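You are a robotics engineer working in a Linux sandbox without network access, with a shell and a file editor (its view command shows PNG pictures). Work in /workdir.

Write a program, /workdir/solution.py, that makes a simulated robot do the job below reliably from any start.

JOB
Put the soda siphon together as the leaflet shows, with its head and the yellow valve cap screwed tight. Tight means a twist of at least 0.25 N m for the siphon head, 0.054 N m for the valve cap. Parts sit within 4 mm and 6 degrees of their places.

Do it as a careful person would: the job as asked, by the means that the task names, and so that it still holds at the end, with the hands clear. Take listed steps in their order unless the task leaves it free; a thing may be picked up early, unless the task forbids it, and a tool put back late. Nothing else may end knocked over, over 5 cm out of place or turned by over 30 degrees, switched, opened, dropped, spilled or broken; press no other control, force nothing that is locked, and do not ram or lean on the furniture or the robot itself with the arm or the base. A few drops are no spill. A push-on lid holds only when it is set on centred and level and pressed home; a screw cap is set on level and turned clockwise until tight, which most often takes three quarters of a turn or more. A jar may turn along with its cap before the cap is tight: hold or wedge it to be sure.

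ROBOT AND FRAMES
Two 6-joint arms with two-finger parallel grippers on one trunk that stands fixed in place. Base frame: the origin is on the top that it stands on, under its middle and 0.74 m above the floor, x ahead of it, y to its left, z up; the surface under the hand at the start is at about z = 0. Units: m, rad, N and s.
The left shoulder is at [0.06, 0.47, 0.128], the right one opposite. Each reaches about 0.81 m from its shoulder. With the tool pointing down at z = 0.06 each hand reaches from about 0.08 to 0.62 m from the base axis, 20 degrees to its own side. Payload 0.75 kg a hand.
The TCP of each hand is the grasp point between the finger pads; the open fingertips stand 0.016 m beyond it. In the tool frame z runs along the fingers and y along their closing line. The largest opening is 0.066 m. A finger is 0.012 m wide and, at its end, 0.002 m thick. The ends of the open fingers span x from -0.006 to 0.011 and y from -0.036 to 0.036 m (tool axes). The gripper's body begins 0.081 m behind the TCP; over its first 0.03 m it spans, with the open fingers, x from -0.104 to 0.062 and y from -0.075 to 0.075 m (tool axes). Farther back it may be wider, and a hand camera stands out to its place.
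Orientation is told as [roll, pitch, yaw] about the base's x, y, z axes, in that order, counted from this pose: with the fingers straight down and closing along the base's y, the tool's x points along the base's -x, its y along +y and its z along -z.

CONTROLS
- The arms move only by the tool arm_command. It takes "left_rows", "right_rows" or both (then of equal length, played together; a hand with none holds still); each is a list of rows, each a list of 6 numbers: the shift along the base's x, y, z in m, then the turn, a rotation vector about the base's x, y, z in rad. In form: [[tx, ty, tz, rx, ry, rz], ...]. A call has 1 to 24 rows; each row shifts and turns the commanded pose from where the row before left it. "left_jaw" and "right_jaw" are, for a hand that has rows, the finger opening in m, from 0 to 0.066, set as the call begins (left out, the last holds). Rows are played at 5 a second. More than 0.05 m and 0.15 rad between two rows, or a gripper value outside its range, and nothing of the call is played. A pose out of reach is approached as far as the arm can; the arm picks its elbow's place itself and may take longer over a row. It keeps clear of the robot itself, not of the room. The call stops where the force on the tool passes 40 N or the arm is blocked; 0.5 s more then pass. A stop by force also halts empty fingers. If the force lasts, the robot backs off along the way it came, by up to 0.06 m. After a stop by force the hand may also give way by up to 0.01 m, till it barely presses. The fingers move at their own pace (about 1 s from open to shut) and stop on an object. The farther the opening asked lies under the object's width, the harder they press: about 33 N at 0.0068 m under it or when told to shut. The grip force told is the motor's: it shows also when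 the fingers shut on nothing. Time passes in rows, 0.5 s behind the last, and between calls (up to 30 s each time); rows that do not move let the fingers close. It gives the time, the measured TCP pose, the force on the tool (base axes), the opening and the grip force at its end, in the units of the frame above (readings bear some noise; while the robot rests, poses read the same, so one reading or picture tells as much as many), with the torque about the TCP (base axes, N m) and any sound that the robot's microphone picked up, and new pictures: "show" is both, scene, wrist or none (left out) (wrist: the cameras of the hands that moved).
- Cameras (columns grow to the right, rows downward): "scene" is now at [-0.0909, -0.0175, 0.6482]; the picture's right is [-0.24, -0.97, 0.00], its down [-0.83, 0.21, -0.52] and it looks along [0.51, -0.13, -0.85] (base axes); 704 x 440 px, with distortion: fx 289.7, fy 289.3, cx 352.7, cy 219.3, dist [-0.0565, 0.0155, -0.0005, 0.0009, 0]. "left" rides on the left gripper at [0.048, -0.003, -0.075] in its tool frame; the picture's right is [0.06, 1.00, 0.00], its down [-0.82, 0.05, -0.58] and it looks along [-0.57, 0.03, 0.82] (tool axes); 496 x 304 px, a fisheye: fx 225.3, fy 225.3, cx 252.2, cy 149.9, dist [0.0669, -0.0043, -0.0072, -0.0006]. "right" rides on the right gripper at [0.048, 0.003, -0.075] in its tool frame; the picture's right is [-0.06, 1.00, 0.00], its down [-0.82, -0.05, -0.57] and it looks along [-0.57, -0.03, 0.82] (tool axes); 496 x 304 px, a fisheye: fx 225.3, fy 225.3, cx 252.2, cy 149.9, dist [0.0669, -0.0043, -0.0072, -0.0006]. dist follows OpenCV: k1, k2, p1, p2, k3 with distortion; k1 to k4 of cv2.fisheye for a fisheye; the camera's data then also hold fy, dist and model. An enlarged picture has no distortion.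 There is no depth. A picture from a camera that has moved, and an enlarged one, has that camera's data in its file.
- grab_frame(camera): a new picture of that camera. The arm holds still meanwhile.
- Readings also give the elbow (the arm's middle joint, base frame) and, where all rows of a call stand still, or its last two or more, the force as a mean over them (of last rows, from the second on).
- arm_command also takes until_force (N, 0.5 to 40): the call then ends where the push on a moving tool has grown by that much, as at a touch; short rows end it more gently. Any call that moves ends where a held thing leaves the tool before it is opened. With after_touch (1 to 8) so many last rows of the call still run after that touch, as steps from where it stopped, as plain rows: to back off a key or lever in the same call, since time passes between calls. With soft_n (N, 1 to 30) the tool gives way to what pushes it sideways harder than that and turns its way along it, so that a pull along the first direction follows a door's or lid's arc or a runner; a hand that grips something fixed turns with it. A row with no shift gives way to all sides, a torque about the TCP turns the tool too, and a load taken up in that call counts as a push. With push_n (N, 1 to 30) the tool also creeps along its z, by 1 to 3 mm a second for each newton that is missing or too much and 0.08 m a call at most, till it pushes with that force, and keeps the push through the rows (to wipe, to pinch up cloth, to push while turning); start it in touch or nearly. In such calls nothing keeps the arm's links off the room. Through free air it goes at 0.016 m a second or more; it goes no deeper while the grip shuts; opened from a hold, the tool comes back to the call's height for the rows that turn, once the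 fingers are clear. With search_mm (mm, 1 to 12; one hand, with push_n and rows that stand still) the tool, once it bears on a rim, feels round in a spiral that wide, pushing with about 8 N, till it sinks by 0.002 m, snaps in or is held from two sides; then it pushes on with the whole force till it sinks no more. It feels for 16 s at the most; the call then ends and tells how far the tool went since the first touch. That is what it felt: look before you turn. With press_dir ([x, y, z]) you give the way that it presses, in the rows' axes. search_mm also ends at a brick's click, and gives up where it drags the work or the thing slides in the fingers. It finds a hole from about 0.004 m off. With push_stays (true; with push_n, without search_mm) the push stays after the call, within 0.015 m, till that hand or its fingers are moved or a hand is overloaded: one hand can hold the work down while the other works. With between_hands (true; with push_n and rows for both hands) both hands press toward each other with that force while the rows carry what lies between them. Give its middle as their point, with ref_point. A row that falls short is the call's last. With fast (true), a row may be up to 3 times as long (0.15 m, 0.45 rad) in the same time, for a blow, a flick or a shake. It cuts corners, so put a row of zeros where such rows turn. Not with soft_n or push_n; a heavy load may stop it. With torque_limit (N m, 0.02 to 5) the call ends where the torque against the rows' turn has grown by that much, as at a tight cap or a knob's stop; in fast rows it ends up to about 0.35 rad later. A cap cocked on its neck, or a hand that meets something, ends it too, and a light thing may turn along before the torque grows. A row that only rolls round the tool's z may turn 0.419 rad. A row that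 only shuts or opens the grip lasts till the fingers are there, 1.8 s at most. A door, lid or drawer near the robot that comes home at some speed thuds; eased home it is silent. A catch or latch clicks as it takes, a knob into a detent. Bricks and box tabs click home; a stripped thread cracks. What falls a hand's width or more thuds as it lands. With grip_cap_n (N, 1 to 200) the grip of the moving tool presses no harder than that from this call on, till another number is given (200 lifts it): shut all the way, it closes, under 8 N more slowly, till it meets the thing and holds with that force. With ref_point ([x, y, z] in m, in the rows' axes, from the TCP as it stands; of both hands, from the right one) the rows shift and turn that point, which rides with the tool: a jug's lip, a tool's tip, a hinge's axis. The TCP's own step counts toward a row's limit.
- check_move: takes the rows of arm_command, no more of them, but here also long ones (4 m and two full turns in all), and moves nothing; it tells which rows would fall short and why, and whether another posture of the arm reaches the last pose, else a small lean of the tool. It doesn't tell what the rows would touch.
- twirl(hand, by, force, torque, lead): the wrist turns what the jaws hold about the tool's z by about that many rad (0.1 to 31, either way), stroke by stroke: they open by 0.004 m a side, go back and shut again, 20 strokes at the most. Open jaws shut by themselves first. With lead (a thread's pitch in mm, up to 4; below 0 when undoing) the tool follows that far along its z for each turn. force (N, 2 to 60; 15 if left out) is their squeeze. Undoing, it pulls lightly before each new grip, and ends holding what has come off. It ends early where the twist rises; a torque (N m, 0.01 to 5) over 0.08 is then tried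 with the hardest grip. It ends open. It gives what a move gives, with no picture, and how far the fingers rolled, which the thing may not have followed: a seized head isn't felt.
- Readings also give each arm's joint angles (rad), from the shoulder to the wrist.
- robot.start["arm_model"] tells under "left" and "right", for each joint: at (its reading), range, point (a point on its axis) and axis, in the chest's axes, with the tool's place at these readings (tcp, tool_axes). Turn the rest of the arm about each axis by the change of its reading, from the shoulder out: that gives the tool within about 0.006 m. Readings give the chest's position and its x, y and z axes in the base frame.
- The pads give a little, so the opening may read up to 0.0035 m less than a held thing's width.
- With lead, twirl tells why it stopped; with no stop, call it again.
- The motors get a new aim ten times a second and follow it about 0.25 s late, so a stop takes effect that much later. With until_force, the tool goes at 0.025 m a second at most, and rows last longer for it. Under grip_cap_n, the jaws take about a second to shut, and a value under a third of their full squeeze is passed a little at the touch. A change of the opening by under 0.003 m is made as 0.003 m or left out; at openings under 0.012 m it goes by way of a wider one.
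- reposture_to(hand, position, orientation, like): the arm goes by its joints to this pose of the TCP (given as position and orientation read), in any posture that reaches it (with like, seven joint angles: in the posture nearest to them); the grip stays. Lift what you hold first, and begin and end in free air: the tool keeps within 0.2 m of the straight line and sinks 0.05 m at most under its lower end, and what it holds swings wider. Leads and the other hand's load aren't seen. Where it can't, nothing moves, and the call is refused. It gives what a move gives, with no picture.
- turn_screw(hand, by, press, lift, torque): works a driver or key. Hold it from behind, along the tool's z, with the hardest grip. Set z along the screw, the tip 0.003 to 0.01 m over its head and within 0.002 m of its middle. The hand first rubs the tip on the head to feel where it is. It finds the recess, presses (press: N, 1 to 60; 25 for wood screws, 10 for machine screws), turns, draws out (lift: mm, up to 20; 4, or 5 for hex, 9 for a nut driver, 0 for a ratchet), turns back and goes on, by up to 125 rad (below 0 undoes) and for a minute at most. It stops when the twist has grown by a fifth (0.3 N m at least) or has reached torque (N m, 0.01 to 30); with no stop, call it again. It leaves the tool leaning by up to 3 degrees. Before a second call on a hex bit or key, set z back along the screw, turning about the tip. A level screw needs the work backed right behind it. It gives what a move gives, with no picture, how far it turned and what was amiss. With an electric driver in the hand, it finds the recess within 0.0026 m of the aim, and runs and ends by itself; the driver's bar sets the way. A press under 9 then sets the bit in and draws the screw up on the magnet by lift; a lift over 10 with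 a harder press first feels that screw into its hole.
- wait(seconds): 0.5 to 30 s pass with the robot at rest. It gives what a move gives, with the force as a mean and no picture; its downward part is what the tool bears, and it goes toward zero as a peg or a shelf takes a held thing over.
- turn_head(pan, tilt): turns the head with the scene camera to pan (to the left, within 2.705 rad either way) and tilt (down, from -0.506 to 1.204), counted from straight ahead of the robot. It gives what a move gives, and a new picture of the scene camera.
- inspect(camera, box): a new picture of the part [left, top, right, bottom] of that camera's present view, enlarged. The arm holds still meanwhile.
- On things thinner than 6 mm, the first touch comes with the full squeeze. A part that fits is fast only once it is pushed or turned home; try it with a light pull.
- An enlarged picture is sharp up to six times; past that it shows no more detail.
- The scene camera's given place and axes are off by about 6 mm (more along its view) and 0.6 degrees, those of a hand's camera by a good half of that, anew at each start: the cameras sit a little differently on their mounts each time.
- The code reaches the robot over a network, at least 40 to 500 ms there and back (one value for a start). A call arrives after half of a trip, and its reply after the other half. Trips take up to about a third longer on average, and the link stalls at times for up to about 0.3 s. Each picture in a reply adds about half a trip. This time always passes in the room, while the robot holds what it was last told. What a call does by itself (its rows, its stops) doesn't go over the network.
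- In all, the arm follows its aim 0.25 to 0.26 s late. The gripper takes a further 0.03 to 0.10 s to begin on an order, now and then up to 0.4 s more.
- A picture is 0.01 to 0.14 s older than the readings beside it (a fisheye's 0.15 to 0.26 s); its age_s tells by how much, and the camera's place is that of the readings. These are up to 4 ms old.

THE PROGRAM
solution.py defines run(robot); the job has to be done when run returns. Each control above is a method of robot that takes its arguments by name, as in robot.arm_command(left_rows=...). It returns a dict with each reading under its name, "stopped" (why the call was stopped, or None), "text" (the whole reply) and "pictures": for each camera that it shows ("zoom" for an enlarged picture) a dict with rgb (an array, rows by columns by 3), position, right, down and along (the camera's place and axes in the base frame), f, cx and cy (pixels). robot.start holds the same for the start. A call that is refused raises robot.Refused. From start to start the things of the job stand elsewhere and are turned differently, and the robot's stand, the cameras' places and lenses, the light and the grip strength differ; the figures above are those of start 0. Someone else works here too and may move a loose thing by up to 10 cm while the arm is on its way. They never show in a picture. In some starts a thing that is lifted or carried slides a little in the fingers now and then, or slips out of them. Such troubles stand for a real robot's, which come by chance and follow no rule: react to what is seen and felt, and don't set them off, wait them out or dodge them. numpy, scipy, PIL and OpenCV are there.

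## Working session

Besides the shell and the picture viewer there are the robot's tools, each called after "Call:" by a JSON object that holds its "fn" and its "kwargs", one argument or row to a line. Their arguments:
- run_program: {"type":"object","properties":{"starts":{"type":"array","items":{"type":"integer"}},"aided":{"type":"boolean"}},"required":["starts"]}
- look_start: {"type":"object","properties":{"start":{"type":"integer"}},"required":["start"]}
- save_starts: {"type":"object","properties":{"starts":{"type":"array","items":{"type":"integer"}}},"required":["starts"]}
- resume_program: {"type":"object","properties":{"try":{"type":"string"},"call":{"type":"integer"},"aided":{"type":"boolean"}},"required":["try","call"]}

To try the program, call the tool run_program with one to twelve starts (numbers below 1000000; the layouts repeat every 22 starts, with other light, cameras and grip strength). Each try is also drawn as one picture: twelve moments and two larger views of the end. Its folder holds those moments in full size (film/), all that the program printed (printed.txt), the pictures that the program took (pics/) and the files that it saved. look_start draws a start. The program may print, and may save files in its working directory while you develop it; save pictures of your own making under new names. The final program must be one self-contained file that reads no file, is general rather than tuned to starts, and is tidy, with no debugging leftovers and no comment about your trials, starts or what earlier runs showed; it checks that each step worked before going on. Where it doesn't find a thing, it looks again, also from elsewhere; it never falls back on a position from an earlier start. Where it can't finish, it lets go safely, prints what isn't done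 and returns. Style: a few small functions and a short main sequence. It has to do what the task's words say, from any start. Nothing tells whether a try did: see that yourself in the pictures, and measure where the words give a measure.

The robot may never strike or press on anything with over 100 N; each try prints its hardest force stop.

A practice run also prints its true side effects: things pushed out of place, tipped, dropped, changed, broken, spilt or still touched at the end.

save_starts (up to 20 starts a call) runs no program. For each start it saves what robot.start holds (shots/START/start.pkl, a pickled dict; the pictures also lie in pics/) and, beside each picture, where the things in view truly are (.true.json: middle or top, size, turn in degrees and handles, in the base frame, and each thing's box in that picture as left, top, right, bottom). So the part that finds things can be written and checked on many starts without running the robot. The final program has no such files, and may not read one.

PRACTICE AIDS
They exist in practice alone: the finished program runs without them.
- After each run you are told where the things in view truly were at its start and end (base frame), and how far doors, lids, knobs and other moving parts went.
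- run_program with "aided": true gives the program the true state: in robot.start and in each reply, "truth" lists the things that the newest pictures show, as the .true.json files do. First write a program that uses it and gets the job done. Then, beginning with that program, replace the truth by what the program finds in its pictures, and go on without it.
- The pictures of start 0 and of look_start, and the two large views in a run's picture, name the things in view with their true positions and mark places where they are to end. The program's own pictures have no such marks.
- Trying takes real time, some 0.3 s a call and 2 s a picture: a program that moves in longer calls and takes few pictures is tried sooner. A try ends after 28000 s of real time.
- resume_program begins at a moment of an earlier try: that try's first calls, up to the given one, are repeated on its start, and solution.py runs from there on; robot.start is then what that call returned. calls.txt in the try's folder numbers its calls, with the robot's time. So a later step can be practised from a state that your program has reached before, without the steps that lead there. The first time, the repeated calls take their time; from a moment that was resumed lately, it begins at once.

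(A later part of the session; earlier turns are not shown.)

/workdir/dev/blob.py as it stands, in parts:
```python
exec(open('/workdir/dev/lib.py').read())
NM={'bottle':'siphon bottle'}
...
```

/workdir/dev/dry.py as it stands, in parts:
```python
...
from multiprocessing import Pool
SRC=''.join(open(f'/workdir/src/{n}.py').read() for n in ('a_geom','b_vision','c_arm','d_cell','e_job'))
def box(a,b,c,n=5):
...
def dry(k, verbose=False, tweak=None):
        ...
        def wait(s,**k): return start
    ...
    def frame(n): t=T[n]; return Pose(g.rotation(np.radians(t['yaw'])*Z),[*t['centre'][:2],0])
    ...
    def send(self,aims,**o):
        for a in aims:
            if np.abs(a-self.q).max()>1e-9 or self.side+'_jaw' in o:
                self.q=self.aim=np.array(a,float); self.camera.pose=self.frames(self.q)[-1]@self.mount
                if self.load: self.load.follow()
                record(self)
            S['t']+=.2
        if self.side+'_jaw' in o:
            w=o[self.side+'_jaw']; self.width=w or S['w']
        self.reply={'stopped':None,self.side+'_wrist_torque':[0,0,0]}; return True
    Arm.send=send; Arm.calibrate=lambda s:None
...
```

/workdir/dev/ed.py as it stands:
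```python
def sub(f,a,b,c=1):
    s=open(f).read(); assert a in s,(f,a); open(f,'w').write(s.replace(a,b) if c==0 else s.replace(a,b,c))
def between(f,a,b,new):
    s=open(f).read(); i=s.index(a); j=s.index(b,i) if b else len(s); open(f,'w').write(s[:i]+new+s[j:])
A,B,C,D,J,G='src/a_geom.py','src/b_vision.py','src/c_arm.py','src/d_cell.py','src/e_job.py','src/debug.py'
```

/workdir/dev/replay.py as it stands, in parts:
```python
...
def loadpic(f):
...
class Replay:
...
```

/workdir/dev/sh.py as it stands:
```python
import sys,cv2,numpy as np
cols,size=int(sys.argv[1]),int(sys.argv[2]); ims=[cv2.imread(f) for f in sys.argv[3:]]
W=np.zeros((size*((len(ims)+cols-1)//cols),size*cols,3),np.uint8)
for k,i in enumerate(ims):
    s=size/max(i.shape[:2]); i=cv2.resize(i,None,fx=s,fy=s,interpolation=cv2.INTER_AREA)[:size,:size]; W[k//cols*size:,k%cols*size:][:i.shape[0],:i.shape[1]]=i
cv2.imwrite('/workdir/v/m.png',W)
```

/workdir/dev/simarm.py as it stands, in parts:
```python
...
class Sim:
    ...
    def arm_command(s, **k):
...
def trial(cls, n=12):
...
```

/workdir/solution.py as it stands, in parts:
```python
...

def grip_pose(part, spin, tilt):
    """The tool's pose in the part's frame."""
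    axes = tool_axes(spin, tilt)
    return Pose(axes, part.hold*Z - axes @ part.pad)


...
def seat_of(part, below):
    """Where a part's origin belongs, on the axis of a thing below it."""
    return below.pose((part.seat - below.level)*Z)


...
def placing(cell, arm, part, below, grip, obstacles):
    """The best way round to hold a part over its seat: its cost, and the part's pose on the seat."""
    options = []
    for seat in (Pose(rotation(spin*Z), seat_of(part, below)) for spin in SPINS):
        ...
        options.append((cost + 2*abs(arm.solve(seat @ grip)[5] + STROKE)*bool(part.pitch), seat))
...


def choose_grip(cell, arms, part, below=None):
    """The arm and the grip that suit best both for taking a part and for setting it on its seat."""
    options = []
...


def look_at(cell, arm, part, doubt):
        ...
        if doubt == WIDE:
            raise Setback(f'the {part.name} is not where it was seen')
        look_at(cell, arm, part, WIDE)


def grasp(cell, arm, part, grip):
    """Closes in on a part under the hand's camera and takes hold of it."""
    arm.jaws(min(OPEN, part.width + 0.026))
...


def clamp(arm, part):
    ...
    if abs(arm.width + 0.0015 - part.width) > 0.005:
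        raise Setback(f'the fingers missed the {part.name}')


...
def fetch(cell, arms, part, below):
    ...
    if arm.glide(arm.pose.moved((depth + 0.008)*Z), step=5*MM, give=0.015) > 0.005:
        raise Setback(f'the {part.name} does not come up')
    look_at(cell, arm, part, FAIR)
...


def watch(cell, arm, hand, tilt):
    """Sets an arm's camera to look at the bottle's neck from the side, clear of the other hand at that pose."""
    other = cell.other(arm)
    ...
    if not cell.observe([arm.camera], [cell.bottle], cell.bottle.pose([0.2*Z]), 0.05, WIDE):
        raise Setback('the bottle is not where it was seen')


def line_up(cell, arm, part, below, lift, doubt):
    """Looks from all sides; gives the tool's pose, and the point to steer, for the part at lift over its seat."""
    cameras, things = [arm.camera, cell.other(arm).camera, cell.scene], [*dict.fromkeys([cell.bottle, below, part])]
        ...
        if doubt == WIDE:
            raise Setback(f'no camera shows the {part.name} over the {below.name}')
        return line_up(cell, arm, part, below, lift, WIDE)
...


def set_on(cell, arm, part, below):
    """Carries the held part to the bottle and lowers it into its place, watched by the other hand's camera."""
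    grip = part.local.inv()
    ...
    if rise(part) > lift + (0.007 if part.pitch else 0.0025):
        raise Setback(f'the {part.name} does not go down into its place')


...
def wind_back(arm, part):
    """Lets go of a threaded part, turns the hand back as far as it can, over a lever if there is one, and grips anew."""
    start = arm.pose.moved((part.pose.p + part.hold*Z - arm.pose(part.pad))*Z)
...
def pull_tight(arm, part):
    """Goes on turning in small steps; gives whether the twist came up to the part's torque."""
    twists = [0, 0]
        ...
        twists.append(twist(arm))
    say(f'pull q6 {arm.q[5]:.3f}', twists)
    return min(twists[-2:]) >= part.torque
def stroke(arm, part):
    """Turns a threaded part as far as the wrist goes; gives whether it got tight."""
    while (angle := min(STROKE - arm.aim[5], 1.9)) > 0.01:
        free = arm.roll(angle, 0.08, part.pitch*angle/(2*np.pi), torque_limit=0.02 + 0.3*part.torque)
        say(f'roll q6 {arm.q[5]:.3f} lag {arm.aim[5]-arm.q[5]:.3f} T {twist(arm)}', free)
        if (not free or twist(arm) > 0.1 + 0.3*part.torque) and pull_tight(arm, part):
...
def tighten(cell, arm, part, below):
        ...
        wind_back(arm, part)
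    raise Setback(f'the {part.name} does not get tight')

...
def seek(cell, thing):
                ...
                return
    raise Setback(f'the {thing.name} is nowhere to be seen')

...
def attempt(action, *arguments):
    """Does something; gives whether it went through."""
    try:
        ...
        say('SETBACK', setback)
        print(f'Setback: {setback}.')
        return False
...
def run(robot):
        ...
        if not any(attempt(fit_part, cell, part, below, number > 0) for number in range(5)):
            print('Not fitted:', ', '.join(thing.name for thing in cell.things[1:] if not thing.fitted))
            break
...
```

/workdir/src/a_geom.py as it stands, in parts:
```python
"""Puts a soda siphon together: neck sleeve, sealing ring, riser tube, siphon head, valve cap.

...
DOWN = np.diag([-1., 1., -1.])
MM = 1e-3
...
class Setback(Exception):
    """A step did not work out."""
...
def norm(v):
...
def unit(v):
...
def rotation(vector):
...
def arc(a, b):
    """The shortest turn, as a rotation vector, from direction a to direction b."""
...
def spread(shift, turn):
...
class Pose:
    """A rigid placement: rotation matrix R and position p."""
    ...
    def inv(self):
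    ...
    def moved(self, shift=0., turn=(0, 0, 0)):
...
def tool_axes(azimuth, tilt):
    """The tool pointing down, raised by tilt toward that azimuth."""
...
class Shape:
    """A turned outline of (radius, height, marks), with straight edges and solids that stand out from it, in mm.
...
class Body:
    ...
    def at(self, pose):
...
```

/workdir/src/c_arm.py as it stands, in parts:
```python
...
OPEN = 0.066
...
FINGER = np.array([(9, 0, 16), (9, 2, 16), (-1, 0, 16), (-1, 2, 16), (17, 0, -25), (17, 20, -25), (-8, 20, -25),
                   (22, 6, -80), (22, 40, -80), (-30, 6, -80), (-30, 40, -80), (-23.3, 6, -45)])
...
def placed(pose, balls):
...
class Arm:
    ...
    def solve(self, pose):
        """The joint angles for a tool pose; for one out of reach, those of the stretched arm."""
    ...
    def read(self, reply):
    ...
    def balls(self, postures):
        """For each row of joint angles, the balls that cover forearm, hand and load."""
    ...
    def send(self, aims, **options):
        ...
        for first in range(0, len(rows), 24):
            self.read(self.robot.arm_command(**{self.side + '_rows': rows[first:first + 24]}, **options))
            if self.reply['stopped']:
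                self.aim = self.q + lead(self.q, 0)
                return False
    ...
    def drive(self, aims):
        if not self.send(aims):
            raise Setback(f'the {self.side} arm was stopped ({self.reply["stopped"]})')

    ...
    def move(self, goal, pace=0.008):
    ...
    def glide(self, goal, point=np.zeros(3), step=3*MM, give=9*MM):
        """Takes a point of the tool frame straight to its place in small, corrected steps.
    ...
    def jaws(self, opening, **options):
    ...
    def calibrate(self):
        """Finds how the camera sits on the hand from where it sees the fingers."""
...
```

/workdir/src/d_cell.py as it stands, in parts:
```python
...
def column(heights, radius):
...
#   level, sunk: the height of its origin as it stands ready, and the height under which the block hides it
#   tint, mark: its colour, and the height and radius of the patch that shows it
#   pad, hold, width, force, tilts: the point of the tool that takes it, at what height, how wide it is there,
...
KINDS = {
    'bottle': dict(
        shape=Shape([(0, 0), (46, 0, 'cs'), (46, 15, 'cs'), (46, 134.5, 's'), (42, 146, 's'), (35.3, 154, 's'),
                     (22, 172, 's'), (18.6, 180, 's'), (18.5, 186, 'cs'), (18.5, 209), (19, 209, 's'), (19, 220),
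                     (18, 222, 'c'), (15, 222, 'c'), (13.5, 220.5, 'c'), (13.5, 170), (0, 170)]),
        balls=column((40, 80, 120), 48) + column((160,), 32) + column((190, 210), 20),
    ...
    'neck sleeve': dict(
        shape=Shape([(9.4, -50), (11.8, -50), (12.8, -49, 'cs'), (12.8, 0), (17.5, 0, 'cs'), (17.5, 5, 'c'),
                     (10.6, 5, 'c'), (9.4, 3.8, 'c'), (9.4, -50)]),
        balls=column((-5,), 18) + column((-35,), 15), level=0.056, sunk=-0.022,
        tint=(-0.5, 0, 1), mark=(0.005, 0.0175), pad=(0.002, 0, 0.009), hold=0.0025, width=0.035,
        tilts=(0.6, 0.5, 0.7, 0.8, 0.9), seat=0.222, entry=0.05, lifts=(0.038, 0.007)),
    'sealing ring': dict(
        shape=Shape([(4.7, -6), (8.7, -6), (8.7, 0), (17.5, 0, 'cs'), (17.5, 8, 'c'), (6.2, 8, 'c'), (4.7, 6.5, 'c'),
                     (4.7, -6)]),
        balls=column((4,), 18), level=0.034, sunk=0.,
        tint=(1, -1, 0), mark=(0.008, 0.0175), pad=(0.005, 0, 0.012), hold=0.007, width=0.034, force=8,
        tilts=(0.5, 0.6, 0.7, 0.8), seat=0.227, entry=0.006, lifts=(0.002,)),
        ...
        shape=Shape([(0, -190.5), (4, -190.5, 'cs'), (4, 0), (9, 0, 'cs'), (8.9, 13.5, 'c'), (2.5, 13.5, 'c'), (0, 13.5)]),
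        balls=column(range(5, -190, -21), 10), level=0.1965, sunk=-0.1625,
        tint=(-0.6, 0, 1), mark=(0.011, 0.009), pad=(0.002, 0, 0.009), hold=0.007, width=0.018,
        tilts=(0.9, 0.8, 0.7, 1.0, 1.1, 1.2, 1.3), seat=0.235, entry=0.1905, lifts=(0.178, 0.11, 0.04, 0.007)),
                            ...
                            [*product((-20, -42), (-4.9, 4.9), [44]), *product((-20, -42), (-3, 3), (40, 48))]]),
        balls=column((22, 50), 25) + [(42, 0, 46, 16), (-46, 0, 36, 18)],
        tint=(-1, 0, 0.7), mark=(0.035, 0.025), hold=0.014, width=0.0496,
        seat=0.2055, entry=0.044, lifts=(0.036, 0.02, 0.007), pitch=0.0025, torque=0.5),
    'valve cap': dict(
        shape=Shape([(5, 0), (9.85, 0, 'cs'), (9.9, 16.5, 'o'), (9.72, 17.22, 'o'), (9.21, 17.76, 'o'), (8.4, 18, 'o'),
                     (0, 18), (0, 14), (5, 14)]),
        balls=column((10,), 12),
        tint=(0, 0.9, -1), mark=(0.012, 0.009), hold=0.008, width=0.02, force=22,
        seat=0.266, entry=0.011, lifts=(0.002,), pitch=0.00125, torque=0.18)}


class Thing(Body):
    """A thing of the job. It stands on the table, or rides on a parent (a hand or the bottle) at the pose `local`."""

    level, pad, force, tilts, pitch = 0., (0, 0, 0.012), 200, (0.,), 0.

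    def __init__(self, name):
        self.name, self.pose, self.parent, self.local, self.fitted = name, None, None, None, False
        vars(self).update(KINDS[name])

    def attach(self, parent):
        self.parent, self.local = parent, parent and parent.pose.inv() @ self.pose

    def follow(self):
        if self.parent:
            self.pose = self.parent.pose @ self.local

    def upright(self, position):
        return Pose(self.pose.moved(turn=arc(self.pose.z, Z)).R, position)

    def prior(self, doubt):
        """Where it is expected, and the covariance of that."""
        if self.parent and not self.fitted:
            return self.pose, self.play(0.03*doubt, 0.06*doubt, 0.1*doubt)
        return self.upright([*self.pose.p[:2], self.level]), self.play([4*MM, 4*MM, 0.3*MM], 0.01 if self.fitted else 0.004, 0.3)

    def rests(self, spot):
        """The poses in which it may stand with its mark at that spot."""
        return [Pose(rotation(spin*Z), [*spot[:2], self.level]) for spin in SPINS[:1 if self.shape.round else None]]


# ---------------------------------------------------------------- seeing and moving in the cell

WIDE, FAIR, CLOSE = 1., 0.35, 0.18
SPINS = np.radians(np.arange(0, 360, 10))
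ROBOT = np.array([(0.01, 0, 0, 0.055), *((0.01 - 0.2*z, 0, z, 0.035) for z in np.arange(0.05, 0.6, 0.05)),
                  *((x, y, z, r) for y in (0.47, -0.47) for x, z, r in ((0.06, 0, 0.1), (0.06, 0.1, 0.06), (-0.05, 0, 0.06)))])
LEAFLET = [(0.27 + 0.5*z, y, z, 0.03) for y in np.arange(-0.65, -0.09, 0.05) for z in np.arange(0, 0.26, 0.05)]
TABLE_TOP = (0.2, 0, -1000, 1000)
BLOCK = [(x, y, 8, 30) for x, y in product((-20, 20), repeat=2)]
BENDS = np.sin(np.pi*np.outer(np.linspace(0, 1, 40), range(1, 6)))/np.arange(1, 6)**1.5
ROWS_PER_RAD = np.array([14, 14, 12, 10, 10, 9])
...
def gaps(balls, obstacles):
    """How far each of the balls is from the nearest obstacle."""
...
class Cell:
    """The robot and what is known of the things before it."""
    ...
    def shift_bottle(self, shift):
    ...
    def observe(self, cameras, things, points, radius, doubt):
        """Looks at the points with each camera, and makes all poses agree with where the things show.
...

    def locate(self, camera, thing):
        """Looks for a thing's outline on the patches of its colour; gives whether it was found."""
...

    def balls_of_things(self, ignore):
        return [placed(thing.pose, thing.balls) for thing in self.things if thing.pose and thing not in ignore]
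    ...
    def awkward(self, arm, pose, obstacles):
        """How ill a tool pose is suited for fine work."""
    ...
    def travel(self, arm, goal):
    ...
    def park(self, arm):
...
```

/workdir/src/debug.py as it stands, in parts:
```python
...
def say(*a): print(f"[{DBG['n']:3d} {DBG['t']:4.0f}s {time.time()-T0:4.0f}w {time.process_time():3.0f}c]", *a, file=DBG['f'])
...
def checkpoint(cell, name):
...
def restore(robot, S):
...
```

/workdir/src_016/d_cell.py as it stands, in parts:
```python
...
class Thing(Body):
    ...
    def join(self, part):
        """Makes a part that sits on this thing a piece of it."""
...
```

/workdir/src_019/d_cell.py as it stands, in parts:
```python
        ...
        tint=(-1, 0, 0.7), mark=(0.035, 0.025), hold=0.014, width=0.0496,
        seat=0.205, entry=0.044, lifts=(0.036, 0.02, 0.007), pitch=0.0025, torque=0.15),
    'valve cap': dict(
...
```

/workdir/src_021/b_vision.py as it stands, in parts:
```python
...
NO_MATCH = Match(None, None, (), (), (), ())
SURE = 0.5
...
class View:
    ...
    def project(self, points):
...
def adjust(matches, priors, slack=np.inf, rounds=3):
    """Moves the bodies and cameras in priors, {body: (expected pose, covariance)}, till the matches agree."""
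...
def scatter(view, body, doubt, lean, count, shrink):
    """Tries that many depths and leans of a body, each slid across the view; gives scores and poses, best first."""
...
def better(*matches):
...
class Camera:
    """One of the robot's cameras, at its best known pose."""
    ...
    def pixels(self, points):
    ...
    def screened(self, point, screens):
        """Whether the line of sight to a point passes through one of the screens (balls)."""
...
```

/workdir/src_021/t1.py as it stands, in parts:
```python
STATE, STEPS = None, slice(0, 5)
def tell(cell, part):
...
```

View /workdir/v/m.png

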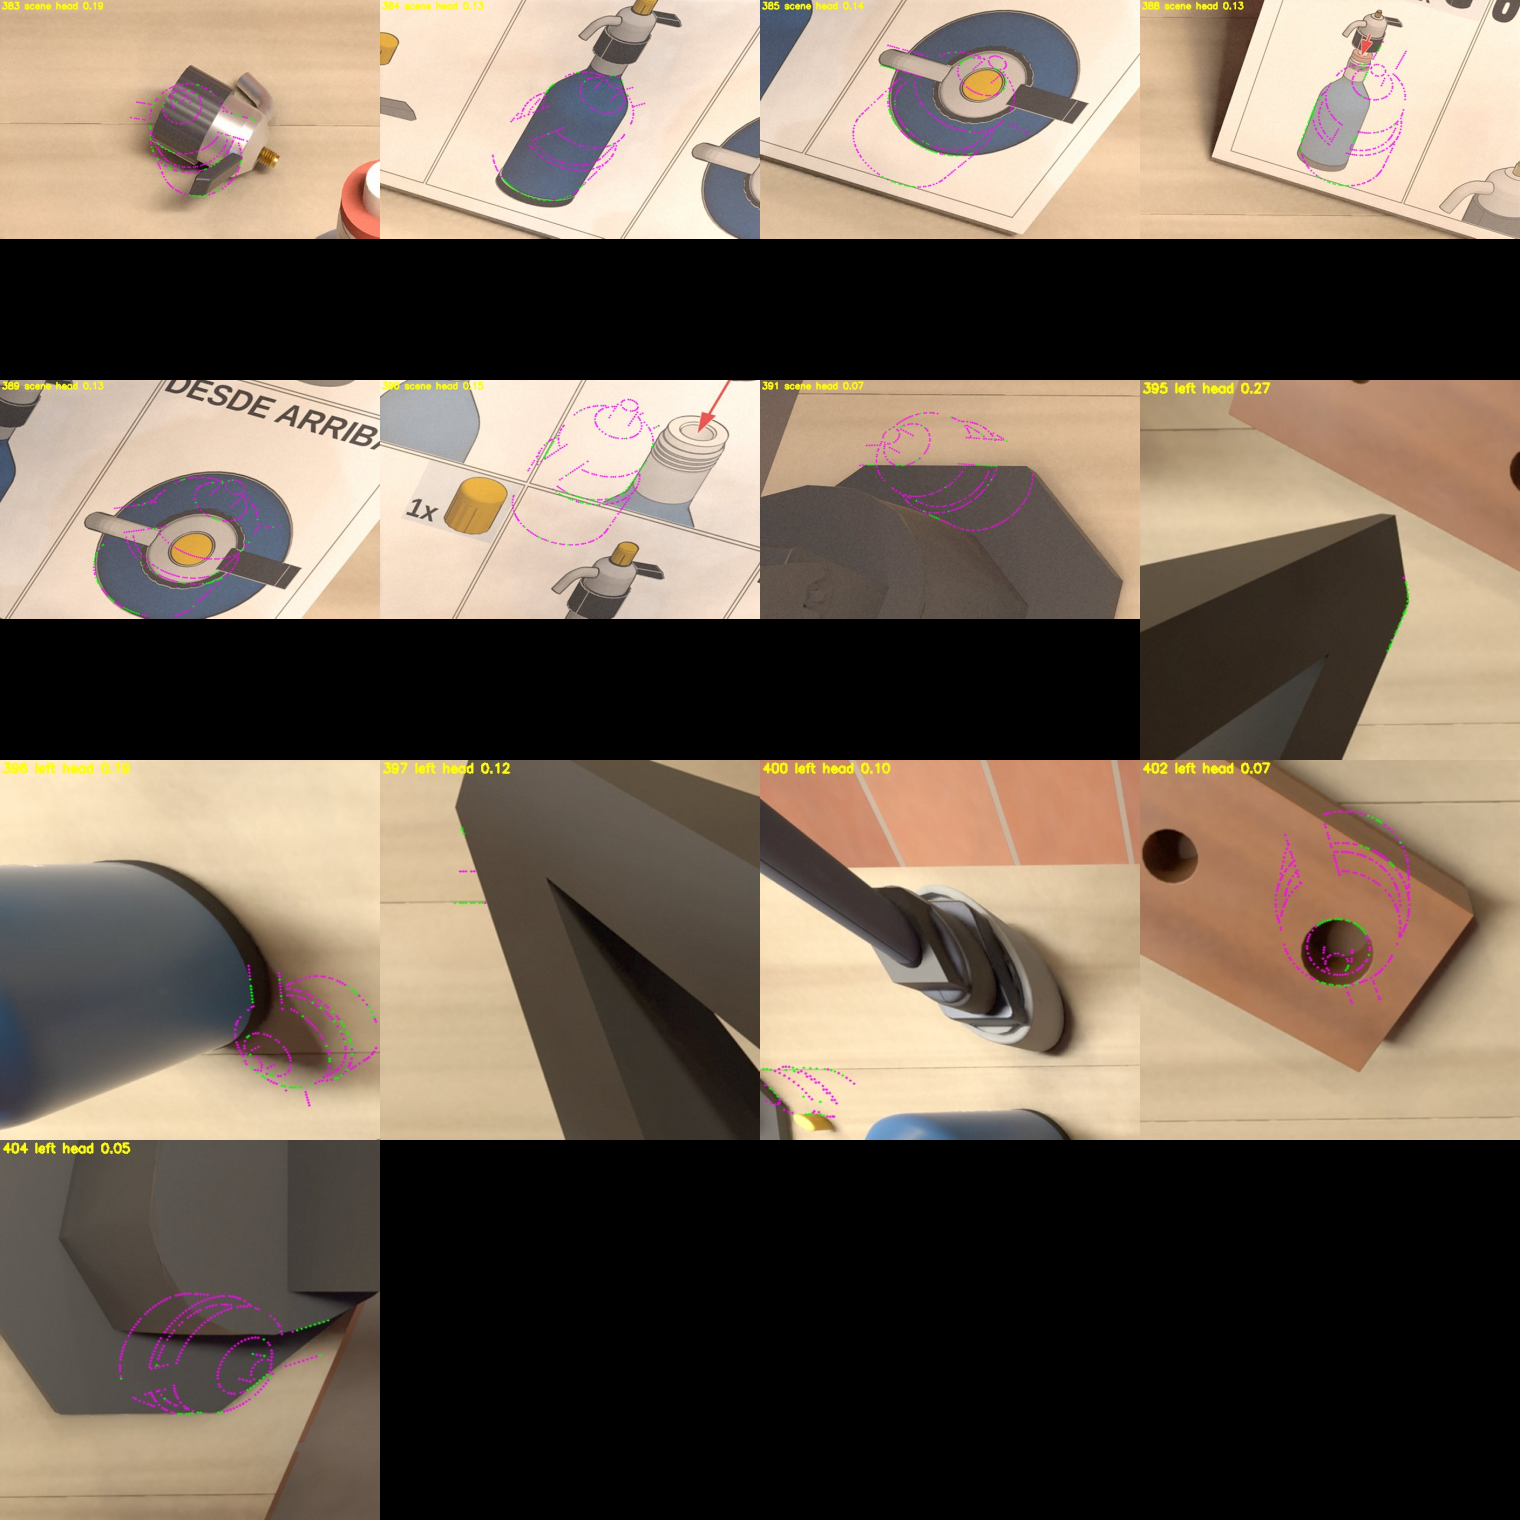

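```bash
cd /workdir; python3 - <<'E'
exec(open('dev/ed.py').read())
# ---- shapes and kinds
sub(D,"#   tint, mark:","#   falls: how else it may come to lie on the table, as its tilt and its roll about its own axis (degrees)\n#   tint, mark:")
sub(D,"level=0.056, sunk=-0.022,\n","level=0.056, sunk=-0.022, falls=[(84.5, 0), (0, 0), (180, 0)],\n")
sub(D,"shape=Shape([(9.4, -50), (11.8, -50),","shape=Shape([(9.4, -48), (9.4, -50, 'c'), (11.8, -50),")
sub(D,"""shape=Shape([(4.7, -6), (8.7, -6), (8.7, 0), (17.5, 0, 'cs'), (17.5, 8, 'c'), (6.2, 8, 'c'), (4.7, 6.5, 'c'),
                     (4.7, -6)]),""","""shape=Shape([(4.7, 0), (4.7, -6, 'c'), (8.7, -6, 'c'), (8.7, 0), (17.5, 0, 'cs'), (17.5, 8, 'c'), (6.2, 8, 'c'),
                     (4.7, 6.5, 'c'), (4.7, 0)]),""")
sub(D,"level=0.034, sunk=0.,\n","level=0.034, sunk=0., falls=[(0, 0), (180, 0), (90, 0)],\n")
sub(D,"level=0.1965, sunk=-0.1625,\n","level=0.1965, sunk=-0.1625, falls=[(88.5, 0)],\n")
sub(D,"[(42, 0, 46, 16), (-46, 0, 36, 18)],\n","[(42, 0, 46, 16), (-46, 0, 36, 18)], falls=[*product([102], (70, 110, -70, -110))],\n")
sub(D,"shape=Shape([(5, 0), (9.85, 0, 'cs'),","shape=Shape([(5, 14), (5, 0, 'c'), (9.85, 0, 'cs'),")
sub(D,"balls=column((10,), 12),\n","balls=column((10,), 12), falls=[(90, 0), (180, 0)],\n")
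sub(D,"pitch=0.0025, torque=0.5)","pitch=0.0025, torque=0.47)")
sub(D,"torque=0.18)","torque=0.15)")
sub(D,"(0.27 + 0.5*z, y, z, 0.03)","(0.25 + 0.5*z, y, z, 0.03)")
between(D,"class Thing(Body):","# -----","""class Thing(Body):
    \"\"\"A thing of the job. It rests with its direction `up` on top, or rides on a parent (a hand or the bottle).\"\"\"

    level, up, falls, pad, force, tilts, pitch = 0., Z, (), (0, 0, 0.012), 200, (0.,), 0.

    def __init__(self, name):
        self.name, self.pose, self.parent, self.local, self.handled, self.fitted = name, None, None, None, False, False
        vars(self).update(KINDS[name])

    def attach(self, parent):
        self.parent, self.local = parent, parent and parent.pose.inv() @ self.pose

    def follow(self):
        if self.parent:
            self.pose = self.parent.pose @ self.local

    def upright(self, position, up=Z):
        return Pose(self.pose.moved(turn=arc(self.pose.R @ up, Z)).R, position)

    def depth(self, up):
        \"\"\"How far it reaches under its origin with that direction of its own on top.\"\"\"
        return np.max(self.shape.corners @ [norm(up[:2]), -up[2]])

    def prior(self, doubt):
        \"\"\"Where it is expected, and the covariance of that.\"\"\"
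        if self.parent and not self.fitted:
            return self.pose, self.play(0.03*doubt, 0.06*doubt, 0.1*doubt)
        play = self.play([4*MM, 4*MM, 0.3*MM], 0.01 if self.fitted else 0.004, 0.3)
        return self.upright([*self.pose.p[:2], self.level], self.up), play + spread(0, 0.3*norm(self.up[:2])*Z)

    def rests(self, fallen):
        \"\"\"Twins that stand as it stood at first, or that have fallen, in every turn, with their marks over the origin.\"\"\"
        for tilt, roll in self.falls if fallen else [(0, 0)]:
            for spin in SPINS[:1 if self.shape.round and not tilt % 180 else None]:
                twin, R = copy(self), Rotation.from_euler('ZYZ', [spin, *np.radians([tilt, roll])]).as_matrix()
                twin.up, twin.sunk = R[2], -1. if fallen else KINDS[self.name].get('sunk', -1.)
                twin.level = self.depth(R[2]) if fallen else KINDS[self.name].get('level', 0.)
                yield twin.at(Pose(R, [*-self.mark[0]*R[:2, 2], twin.level]))


""")
between(D,"    def locate(","    def balls_of_things","""    def spot(self, camera, twins, screens):
        \"\"\"The best match for any of the twins of a thing on the patches of its colour.\"\"\"
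        best, thing, (height, radius) = NO_MATCH, twins[0], twins[0].mark
        spots = camera.patches(thing.tint, thing.pose(height*Z)[2], radius)
        for spot in [spot for spot in spots if not camera.screened(spot, screens)][:10]:
            if best.score < 0.6 and (view := camera.zoom(spot - np.outer([-1, 0, 1], max(height - 0.04, 0)*Z), radius + 0.045)):
                trials = [(score, twin, pose) for twin in twins
                          for score, pose in scatter(view, twin.at(twin.pose.moved(spot*[1, 1, 0])), 0.035, 0, 2, 4)]
                leaders = {tuple(twin.up.round(2)): (twin, pose) for _, twin, pose in sorted(trials, key=lambda trial: trial[0])}
                for twin, pose in leaders.values():
                    ray = pose(height*Z) - camera.pose.p
                    pose = pose.moved(ray*(twin.level - pose.p[2])/ray[2])
                    if not camera.screened(pose(height*Z), screens):
                        best = better(best, search(view, twin.at(pose), 0.015, 0.08))
        return best

    def locate(self, camera, thing):
        \"\"\"Looks for a thing as it stood at first and, where it may have fallen, lying; gives whether it was found.\"\"\"
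        screens = np.vstack([ROBOT[ROBOT[:, 2] < 0.38], *self.balls_of_things([thing])])*[1, 1, 1, 0.6]
        subject = self.subject(camera, thing)
        best = self.spot(camera, [*subject.rests(False)], screens)
        if thing.falls and (thing.handled or best.score < SURE):
            best = better(best, self.spot(camera, [*subject.rests(True)], screens))
        if best.score > SURE:
            thing.pose, thing.up, thing.level, thing.sunk = best.body.pose, best.body.up, best.body.level, best.body.sunk
            for _ in range(3):
                adjust([best._replace(body=thing)], {thing: thing.prior(WIDE)})
            if thing.sunk > -1:
                self.fixed = np.vstack([self.fixed, placed(Pose(p=thing.pose.p*[1, 1, 0]), BLOCK)])
        return best.score > SURE

""")
# ---- arm: a load that slips ends the move
sub(C,"""            self.read(self.robot.arm_command(**{self.side + '_rows': rows[first:first + 24]}, **options))
            if self.reply['stopped']:
""","""            least = self.width - 0.004 if self.load and not options else -1
            self.read(self.robot.arm_command(**{self.side + '_rows': rows[first:first + 24]}, **options))
            if self.reply['stopped'] or self.width < least:
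""")
sub(C,"""({self.reply["stopped"]})""","""({self.reply["stopped"] or "its load slipped"})""")
E
cat > src/e_job.py <<'E'
# ---------------------------------------------------------------- taking and placing

def grip_pose(part, spin, tilt):
    """The tool's pose in the part's frame."""
    axes = tool_axes(spin, tilt)
    return Pose(axes, part.hold*Z - axes @ part.pad)


def backed(pose, distance):
    return pose.moved(distance*(0.2*Z - pose.z))


def seat_of(part, below):
    """Where a part's origin belongs, on the axis of a thing below it."""
    return below.pose((part.seat - below.level)*Z)


def rise(part):
    return part.pose.p[2] - part.seat


def placing(cell, arm, part, below, grip, obstacles):
    """The best way round to hold a part over its seat: its cost, and the part's pose on the seat."""
    options = []
    for seat in (Pose(rotation(spin*Z), seat_of(part, below)) for spin in SPINS):
        cost = sum(cell.awkward(arm, seat.moved(lift*Z) @ grip, obstacles) for lift in (0.01, part.entry + 0.015))
        options.append((cost + 2*abs(arm.solve(seat @ grip)[5] + STROKE)*bool(part.pitch), seat))
    return min(options, key=lambda option: option[0])


def choose_grip(cell, arms, part, tilts, below=None):
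    """The arm and the grip that suit best both for taking a part and for setting it on its seat."""
    options = []
    for arm, (rank, tilt) in product(arms, enumerate(tilts)):
        obstacles = cell.obstacles(arm, [part], with_other=part is cell.bottle)
        later = placing(cell, arm, part, below, grip_pose(part, 0, tilt), obstacles)[0] if below else 0
        for spin in SPINS:
            pose = part.pose @ grip_pose(part, spin, tilt)
            pose = pose.moved(max(0.0015 - pose(FINGER*MM)[:, 2].min(), 0)*Z)
            askew = 200*pose.R[2, 1]**2 + (0 if part.shape.round or tilt else 32*np.sin(spin)**4 + 2*np.sin(spin)**2)
            cost = sum(cell.awkward(arm, p, obstacles) for p in (pose, backed(pose, 0.06), pose.moved(0.03*Z)))
            options.append((cost + later + askew + 0.1*rank, arm, part.pose.inv() @ pose))
    return min(options, key=lambda option: option[0])[1:]


def look_at(cell, arm, part, doubt):
    points = part.pose(np.outer([part.hold, part.shape.height - 0.015], Z))
    if not cell.observe([arm.camera], [part], points, min(part.shape.radius + 0.014, 0.033), doubt):
        if doubt == WIDE:
            raise Setback(f'the {part.name} is not where it was seen')
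        look_at(cell, arm, part, WIDE)


def grasp(cell, arm, part, grip):
    """Closes in on a part under the hand's camera and takes hold of it."""
    arm.jaws(min(OPEN, part.width + 0.026))
    cell.travel(arm, backed(part.pose @ grip, 0.065 if part.pose.p[2] < 0.25 else 0.028))
    for back, doubt, step in ((0.025, WIDE, 7*MM), (0., FAIR, 3*MM), (0., CLOSE, 3*MM)):
        look_at(cell, arm, part, doubt)
        if arm.glide(backed(part.pose @ grip, back), step=step, give=6*MM + step) > 0.01:
            raise Setback(f'the hand does not get to the {part.name}')
    clamp(arm, part)


def clamp(arm, part):
    arm.jaws(0., grip_cap_n=part.force)
    if abs(arm.width + 0.0015 - part.width) > 0.005:
        raise Setback(f'the fingers missed the {part.name}')


def let_go(arm, part, distance):
    arm.jaws(min(OPEN, part.width + 0.018))
    arm.load, part.squash = None, np.eye(3)
    arm.move(backed(arm.pose, distance))


def fetch(cell, arms, part, tilts, below=None):
    """Lifts a part from where it is; gives the arm that has it."""
    if part.parent in arms:
        return part.parent
    arm, grip = choose_grip(cell, arms, part, tilts, below)
    depth = part.entry - rise(part) if part.parent else part.sunk + part.depth(Z)
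    cell.park(cell.other(arm))
    grasp(cell, arm, part, grip)
    part.attach(arm)
    if part.name == 'sealing ring':
        part.squash = np.eye(3) - (1 - (arm.width + 0.0004)/0.035)*np.outer(part.local.R[1], part.local.R[1])
    arm.load, part.sunk, part.handled = part, -1., True
    if arm.glide(arm.pose.moved((max(depth, 0) + 0.015)*Z), step=5*MM, give=0.015) > 0.007:
        raise Setback(f'the {part.name} does not come up')
    look_at(cell, arm, part, FAIR)
    return arm


def put_down(cell, arm):
    """Lowers the part in the hand onto a free place of the table, as upright as the hand allows, till it touches."""
    part, obstacles, options = arm.load, cell.obstacles(arm), []
    tilt = np.clip(np.arctan2(-part.local.z[0], -part.local.z[2]), *LEANS)
    for x, y, spin in product((0.1, 0.17, 0.24, 0.31), (-0.3, -0.2, -0.1, 0., 0.1, 0.2, 0.33), SPINS[::2]):
        R = tool_axes(spin, tilt) @ part.local.R
        pose = Pose(R, [x, y, part.depth(R[2])]) @ part.local.inv()
        far = 100*max(norm((pose.p - cell.right.shoulder)[:2]) - 0.45, 0)*bool(part.pitch)
        options.append((cell.awkward(arm, pose, obstacles) + cell.awkward(arm, pose.moved(0.06*Z), obstacles) + far, pose))
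    pose = min(options, key=lambda option: option[0])[1]
    cell.travel(arm, pose.moved(0.06*Z))
    arm.glide(pose.moved(-0.006*Z), step=4*MM, give=6*MM)
    part.attach(None)
    let_go(arm, part, 0.05)
    part.pose = None


def watch(cell, arm, hand, tilt):
    """Sets an arm's camera to look at the bottle's neck from the side, clear of the other hand at that pose."""
    other = cell.other(arm)
    obstacles = np.vstack([cell.obstacles(arm), other.balls(other.solve(hand)[None])[0]])
    poses = [Pose(tool_axes(spin, tilt), cell.bottle.pose.p + 0.28*Z) for spin in SPINS]
    poses = [pose.moved(-0.12*unit(pose.z*[1, 1, 0])) for pose in poses]
    arm.jaws(OPEN)
    cell.travel(arm, min(poses, key=lambda pose: cell.awkward(arm, pose, obstacles) + 0.3*abs(pose.z @ hand.z - 0.5)))
    if not cell.observe([arm.camera], [cell.bottle], cell.bottle.pose([0.2*Z]), 0.05, WIDE):
        raise Setback('the bottle is not where it was seen')


def line_up(cell, arm, part, below, lift, doubt):
    """Looks from all sides; gives the tool's pose, and the point to steer, for the part at lift over its seat."""
    cameras, things = [arm.camera, cell.other(arm).camera, cell.scene], [*dict.fromkeys([cell.bottle, below, part])]
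    mouth = seat_of(part, below) + (part.entry - part.depth(Z))*Z
    seen = cell.observe(cameras, things, [mouth - 0.015*Z, mouth + 0.025*Z], 0.035, doubt)
    together = any((view, part) in seen and thing is not part for view, thing in seen)
    if not together and rise(part) > part.entry:
        if doubt == WIDE:
            raise Setback(f'no camera shows the {part.name} over the {below.name}')
        return line_up(cell, arm, part, below, lift, WIDE)
    goal = part.upright(seat_of(part, below if part.entry - lift < 0.03 else cell.bottle) + lift*Z)
    return goal @ part.local.inv(), part.local(-min(part.entry, lift)*Z)


def set_on(cell, arm, part, below):
    """Carries the held part to the bottle and lowers it into its place, watched by the other hand's camera."""
    grip = part.local.inv()
    seat = placing(cell, arm, part, below, grip, cell.obstacles(arm, [part], False))[1]
    cell.travel(arm, seat.moved((part.entry + (0.016 if part.pitch else 0.03))*Z) @ grip)
    watch(cell, cell.other(arm), seat @ grip, -1.9 if part.pitch else 0.7)
    look_at(cell, arm, part, FAIR)
    arm.move(line_up(cell, arm, part, below, part.entry + 0.012, WIDE)[0])
    arm.glide(*line_up(cell, arm, part, below, part.entry + 0.006, FAIR))
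    for lift in part.lifts:
        step = (3 if part.entry - lift < 0.02 or part.pitch else 6)*MM
        arm.glide(*line_up(cell, arm, part, below, lift, CLOSE), step=step, give=3*MM + step)
    line_up(cell, arm, part, below, lift, CLOSE)
    if rise(part) > lift + (0.007 if part.pitch else 0.0025):
        raise Setback(f'the {part.name} does not go down into its place')


def expect_seated(cell, part, below):
    part.pose, part.up, part.squash = part.upright(seat_of(part, below)), Z, np.eye(3)
    part.attach(cell.bottle)


def shows_on_bottle(cell, part, below):
    cameras = [cell.left.camera, cell.right.camera, cell.scene]
    seen = cell.observe(cameras, [*dict.fromkeys([cell.bottle, below, part])], part.pose([0*Z]), 0.04, WIDE)
    return any(thing is part for _, thing in seen) and rise(part) > -0.0026


def is_seated(cell, part):
    error = part.pose - part.upright(seat_of(part, cell.bottle))
    say('seated', error[:3]*1e3, error[3:])
    return norm(error[:3]*[1, 1, 1.4]) < 0.0036 and norm(error[3:]) < 0.08


def stack(cell, part, below):
    arm = fetch(cell, cell.arms, part, part.tilts, below)
    set_on(cell, arm, part, below)
    expect_seated(cell, part, below)
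    let_go(arm, part, 0.04)


# ---------------------------------------------------------------- screwing

STROKE = 2.8


def hold_bottle(cell):
    grasp(cell, cell.left, cell.bottle, choose_grip(cell, [cell.left], cell.bottle, cell.bottle.tilts)[1])


def make_room(cell, part):
    """If need be, carries the bottle to the nearest free place where the right hand can take the part or,
    once it has the part, can work on the bottle's top."""
    bottle, arm = cell.bottle, cell.left
    shifts = np.array(sorted(product(*[np.linspace(-0.2, 0.2, 81)]*2, [0]), key=norm))
    places = bottle.pose.p + shifts
    fault = norm((places - cell.right.shoulder)[:, :2]) - 0.435 if part.parent else 0.125 - norm((places - part.pose.p)[:, :2])
    if fault[0] > 0:
        loose = np.vstack([cell.fixed, *cell.balls_of_things([t for t in cell.things if t is bottle or t.parent])])
        room = [gaps(np.c_[places - back*shifts + 0.03*Z, 0*fault + 0.046], loose) for back in (0, 0.5)]
        shift = shifts[np.argmin(1.*(fault > -0.012) + (places[:, 0] < 0.125) + (room[0] < 0.02) + 3*(np.minimum(*room) < 0))]
        cell.park(cell.right)
        hold_bottle(cell)
        start = arm.pose
        arm.glide(start.moved(0.01*Z), give=0.03)
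        arm.glide(start.moved(0.01*Z + shift), step=5*MM, give=0.03)
        arm.glide(start.moved(shift - 0.001*Z))
        cell.shift_bottle(shift)
        let_go(arm, bottle, 0.06)


def wind_back(arm, part):
    """Lets go of a threaded part, turns the hand back as far as it can, over a lever if there is one, and grips anew."""
    start = Pose(rotation(arc(arm.pose.z, -Z)) @ arm.pose.R, part.pose.p + (part.hold + part.pad[2])*Z)
    angles = np.linspace(arm.q[5] + STROKE, -1, 70)
    angle = next(a for a in angles if part.shape.round or abs(part.pose.R[:, 0] @ start.R @ rotation(-a*Z) @ Y) < 0.5)
    goal = start @ Pose(rotation(-angle*Z))
    arm.jaws(min(OPEN, part.width + 0.018))
    if not part.shape.round:
        arm.move(start.moved(0.052*Z), 0.012)
    arm.roll(-angle, 0.125)
    if not part.shape.round:
        arm.move(goal.moved(0.008*Z), 0.012)
    arm.glide(goal)
    clamp(arm, part)


def twist(arm):
    return arm.reply[arm.side + '_wrist_torque'][2]


def pull_tight(arm, part):
    """Goes on turning in small steps; gives whether the twist came up to the part's torque."""
    twists = [0, 0, 0]
    while len(twists) < 27 and arm.aim[5] < STROKE + 0.15 and np.mean(twists[-3:]) < part.torque:
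        arm.drive([arm.aim + np.r_[np.zeros(5), 0.007 + 0.04*part.torque]]*2)
        twists.append(twist(arm))
    say(f'pull q6 {arm.q[5]:.3f}', twists)
    return np.mean(twists[-3:]) >= part.torque


def stroke(arm, part):
    """Turns a threaded part as far as the wrist goes; gives whether it got tight."""
    while (angle := min(STROKE - arm.aim[5], 1.9)) > 0.01:
        free = arm.roll(angle, 0.08, part.pitch*angle/(2*np.pi), torque_limit=0.03 + 0.3*part.torque)
        say(f'roll q6 {arm.q[5]:.3f} lag {arm.aim[5]-arm.q[5]:.3f} T {twist(arm)}', free)
        if (not free or twist(arm) > 0.11 + 0.3*part.torque) and pull_tight(arm, part):
            return True
    return False


def tighten(cell, arm, part, below):
    for count in range(10):
        if count or norm(arc(arm.pose.z, -Z)) > 0.06:
            wind_back(arm, part)
        angle, height, held = arm.q[5], rise(part), arm.pose.inv() @ part.pose
        tight = stroke(arm, part)
        height = 0 if tight else max(height - part.pitch*(arm.q[5] - angle)/(2*np.pi), 0)
        cell.shift_bottle((arm.pose(held.p) - seat_of(part, below))*[1, 1, 0])
        part.pose = part.at(arm.pose @ held).upright(seat_of(part, below) + height*Z)
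        part.attach(cell.bottle)
        tell(cell, part)
        if tight:
            return
    raise Setback(f'the {part.name} does not get tight')


def screw(cell, part, below):
    arm = cell.right
    if part.parent is cell.bottle:
        cell.park(cell.left)
        grasp(cell, arm, part, choose_grip(cell, [arm], part, part.tilts)[1])
    else:
        make_room(cell, part)
        fetch(cell, [arm], part, part.tilts, below)
        make_room(cell, part)
        set_on(cell, arm, part, below)
        arm.load, part.up = None, Z
        part.attach(cell.bottle)
    hold_bottle(cell)
    checkpoint(cell, 'held')
    tighten(cell, arm, part, below)
    let_go(arm, part, 0.02 if part.shape.round else 0.055)
    let_go(cell.left, cell.bottle, 0.07)


# ---------------------------------------------------------------- finding things, and getting over setbacks

def attempt(action, *arguments):
    """Does something; gives whether it went through."""
    try:
        action(*arguments)
        return True
    except Setback as setback:
        say('SETBACK', setback)
        print(f'Setback: {setback}.')
        return False


def get_ready(cell):
    for arm in cell.arms:
        arm.move(Pose(DOWN, arm.pose.p - 0.03*X + 0.03*np.sign(arm.shoulder[1])*Y), 0.02)
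        cell.park(arm)
        arm.calibrate()


def back_off(cell):
    """Gets both hands clear of everything; a part that is still held stays in the hand."""
    reply = cell.robot.wait(seconds=2)
    for arm in cell.right, cell.left:
        arm.read(reply)
        if (part := arm.load) and arm.width < 0.006:
            arm.load = None
            expect_seated(cell, part, cell.bottle)
        if arm.load:
            arm.glide(arm.pose.moved(np.clip(part.seat + part.entry + 0.012 - part.pose.p[2], 0, part.entry + 0.012)*Z), step=6*MM)
        elif gaps(np.r_[arm.pose.p, 0][None], cell.obstacles(arm))[0] < 0.03:
            arm.jaws(OPEN)
            arm.move(backed(arm.pose, 0.04))
    for arm in cell.arms:
        cell.park(arm)
        arm.offset = np.zeros(6)


def clear_hands(cell):
    back_off(cell)
    for arm in cell.arms:
        if arm.load:
            put_down(cell, arm)
            cell.park(arm)


def seek(cell, thing):
    for arm, spin in product(cell.arms, (0, 1.5, -1.5)):
        if not arm.load:
            cell.travel(arm, Pose(tool_axes(spin, 0), [0.15, 0.55*arm.shoulder[1], 0.3]))
            found = cell.locate(arm.camera, thing)
            cell.park(arm)
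            if found:
                return
    raise Setback(f'the {thing.name} is nowhere to be seen')


def find(cell, thing, needed):
    """Finds a thing on the table with the scene camera or, if it is needed now, also with the hands' cameras."""
    if not (thing.pose and cell.observe([cell.scene], [thing], thing.pose([thing.mark[0]*Z]), 2*thing.mark[1], WIDE)):
        if not cell.locate(cell.scene, thing) and needed:
            seek(cell, thing)
    cell.shift_bottle(0)


def survey(cell, part, below):
    """Starts over: frees the hands, unless the part is still well held, and finds everything anew."""
    slid = part.parent in cell.arms and not attempt(look_at, cell, part.parent, part, FAIR)
    (clear_hands if slid else back_off)(cell)
    find(cell, cell.bottle, True)
    if part.parent is cell.bottle:
        expect_seated(cell, part, below)
        watch(cell, cell.left, cell.right.pose, -1.9)
        if not shows_on_bottle(cell, part, below):
            part.pose = part.parent = None
        cell.park(cell.left)
    for thing in sorted(cell.things[1:], key=lambda thing: -thing.level - thing.shape.height):
        if not thing.parent:
            find(cell, thing, thing is part)


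def fit_part(cell, part, below, afresh):
    if afresh or not (cell.bottle.pose and part.pose):
        survey(cell, part, below)
    if (lean := np.arccos(part.up[2])) > max(part.tilts) - LEANS[0]:
        put_down(cell, fetch(cell, cell.arms, part, (lean + LEANS[0], LEANS[1] - lean)))
        raise Setback(f'the {part.name} had to be turned up')
    if part.pitch:
        screw(cell, part, below)
    elif not (part.parent is cell.bottle and is_seated(cell, part)):
        stack(cell, part, below)
    if not (shows_on_bottle(cell, part, below) and is_seated(cell, part)):
        raise Setback(f'the {part.name} is not seen in its place')
    part.pose, part.level, part.fitted = part.upright([*part.pose.p[:2], part.seat]), part.seat, True
    part.attach(cell.bottle)


def run(robot):
    cell = restore(robot, STATE) if STATE else Cell(robot)
    bottle, sleeve, ring, tube, head, cap = cell.things
    if not STATE:
        any(attempt(get_ready, cell) for _ in range(2))
    for part, below in ((sleeve, bottle), (ring, sleeve), (tube, ring), (head, bottle), (cap, head))[STEPS]:
        checkpoint(cell, part.name)
        if not any(attempt(fit_part, cell, part, below, number > 0) for number in range(8)):
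            print('Not fitted:', ', '.join(thing.name for thing in cell.things[1:] if not thing.fitted))
            break
    any(attempt(clear_hands, cell) for _ in range(2))


E
python3 - <<'E'
exec(open('/workdir/dev/ed.py').read())
sub(J,"def grip_pose(","LEANS = -0.7, 0.95  # how far the tool can be tilted either way at the table\n\n\ndef grip_pose(")
E
cat > /tmp/rp/fall.py <<'E'
import sys, time, glob, numpy as np, cv2, pickle
sys.path.insert(0,'/workdir/dev'); from replay import *
exec(''.join(open(f'/workdir/src/{n}.py').read() for n in ('a_geom','b_vision','c_arm','d_cell')))
run='/workdir/runs/021_start24'; R=Replay(run); R.n=0
cell=Cell(R); head=cell.things[4]
R.n=380; print([R.log[i][0] for i in range(380,392)])
R.n=380
S=eval(open(run+'/cp_329_head.txt').read()); cell.scene.pose=Pose(*S['scene'])
for t,s in zip(cell.things,S['things']): t.pose=Pose(*s['pose'])
head.pose=None
for a in cell.arms: a.read(R.log[378][2])
pic=lambda i: loadpic(R.pics[i])
class Cam(Camera):
    def __init__(s,c): vars(s).update(vars(c))
    def patches(s,*a): R.n=380; return Camera.patches(s,*a)
    def zoom(s,p,r):
        print(p[1], s.pixels(p[1:2])); R.n=382; return Camera.zoom(s,p,r)
_s=search
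def search(v,b,*a):
    m=_s(v,b,*a); print(b.up.round(2), round(m.score,2), len(m.points), m.body and (m.body.pose([0,0,.0355]).round(3), m.body.pose.R[2].round(2)))
    if m.body:
        im=v.rgb[...,::-1].copy()
        for p,w in zip(v.project(m.body.pose(m.points)),m.weights): cv2.circle(im,tuple(int(x) for x in p),1,(0,255,0) if w>0 else (255,0,255),-1)
        cv2.imwrite(f'/tmp/rp/f{len(glob.glob("/tmp/rp/f*.jpg"))}.jpg',im)
    return m
t=time.time(); cam=Cam(cell.scene)
cam.patches=lambda *a: np.array([[.331,.021,.023]])
print(cell.spot(cam,[*cell.subject(cam,head).rests(True)],np.array([[0,0,-1,.01]])).score, time.time()-t)
E
rm -f /tmp/rp/f*.jpg; python3 /tmp/rp/fall.py; python3 dev/sh.py 2 704 /tmp/rp/f?.jpg
```

```text
['grab_frame', 'inspect', 'inspect', 'inspect', 'inspect', 'inspect', 'inspect', 'inspect', 'inspect', 'inspect', 'inspect', 'arm_command']
[0.331 0.021 0.023] [[342.95137862 160.44226826]]
[ 0.33 -0.92 -0.21] 0.59 231 (array([0.329, 0.023, 0.026]), array([ 0.32, -0.92, -0.21]))
[-0.33 -0.92 -0.21] 0.5 236 (array([0.331, 0.023, 0.023]), array([-0.35, -0.92, -0.21]))
[-0.33  0.92 -0.21] 0.6 208 (array([0.33 , 0.023, 0.024]), array([-0.33,  0.92, -0.2 ]))
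[ 0.33  0.92 -0.21] 0.56 228 (array([0.331, 0.023, 0.023]), array([ 0.34,  0.92, -0.21]))
0.6035427876585592 4.532196998596191
```

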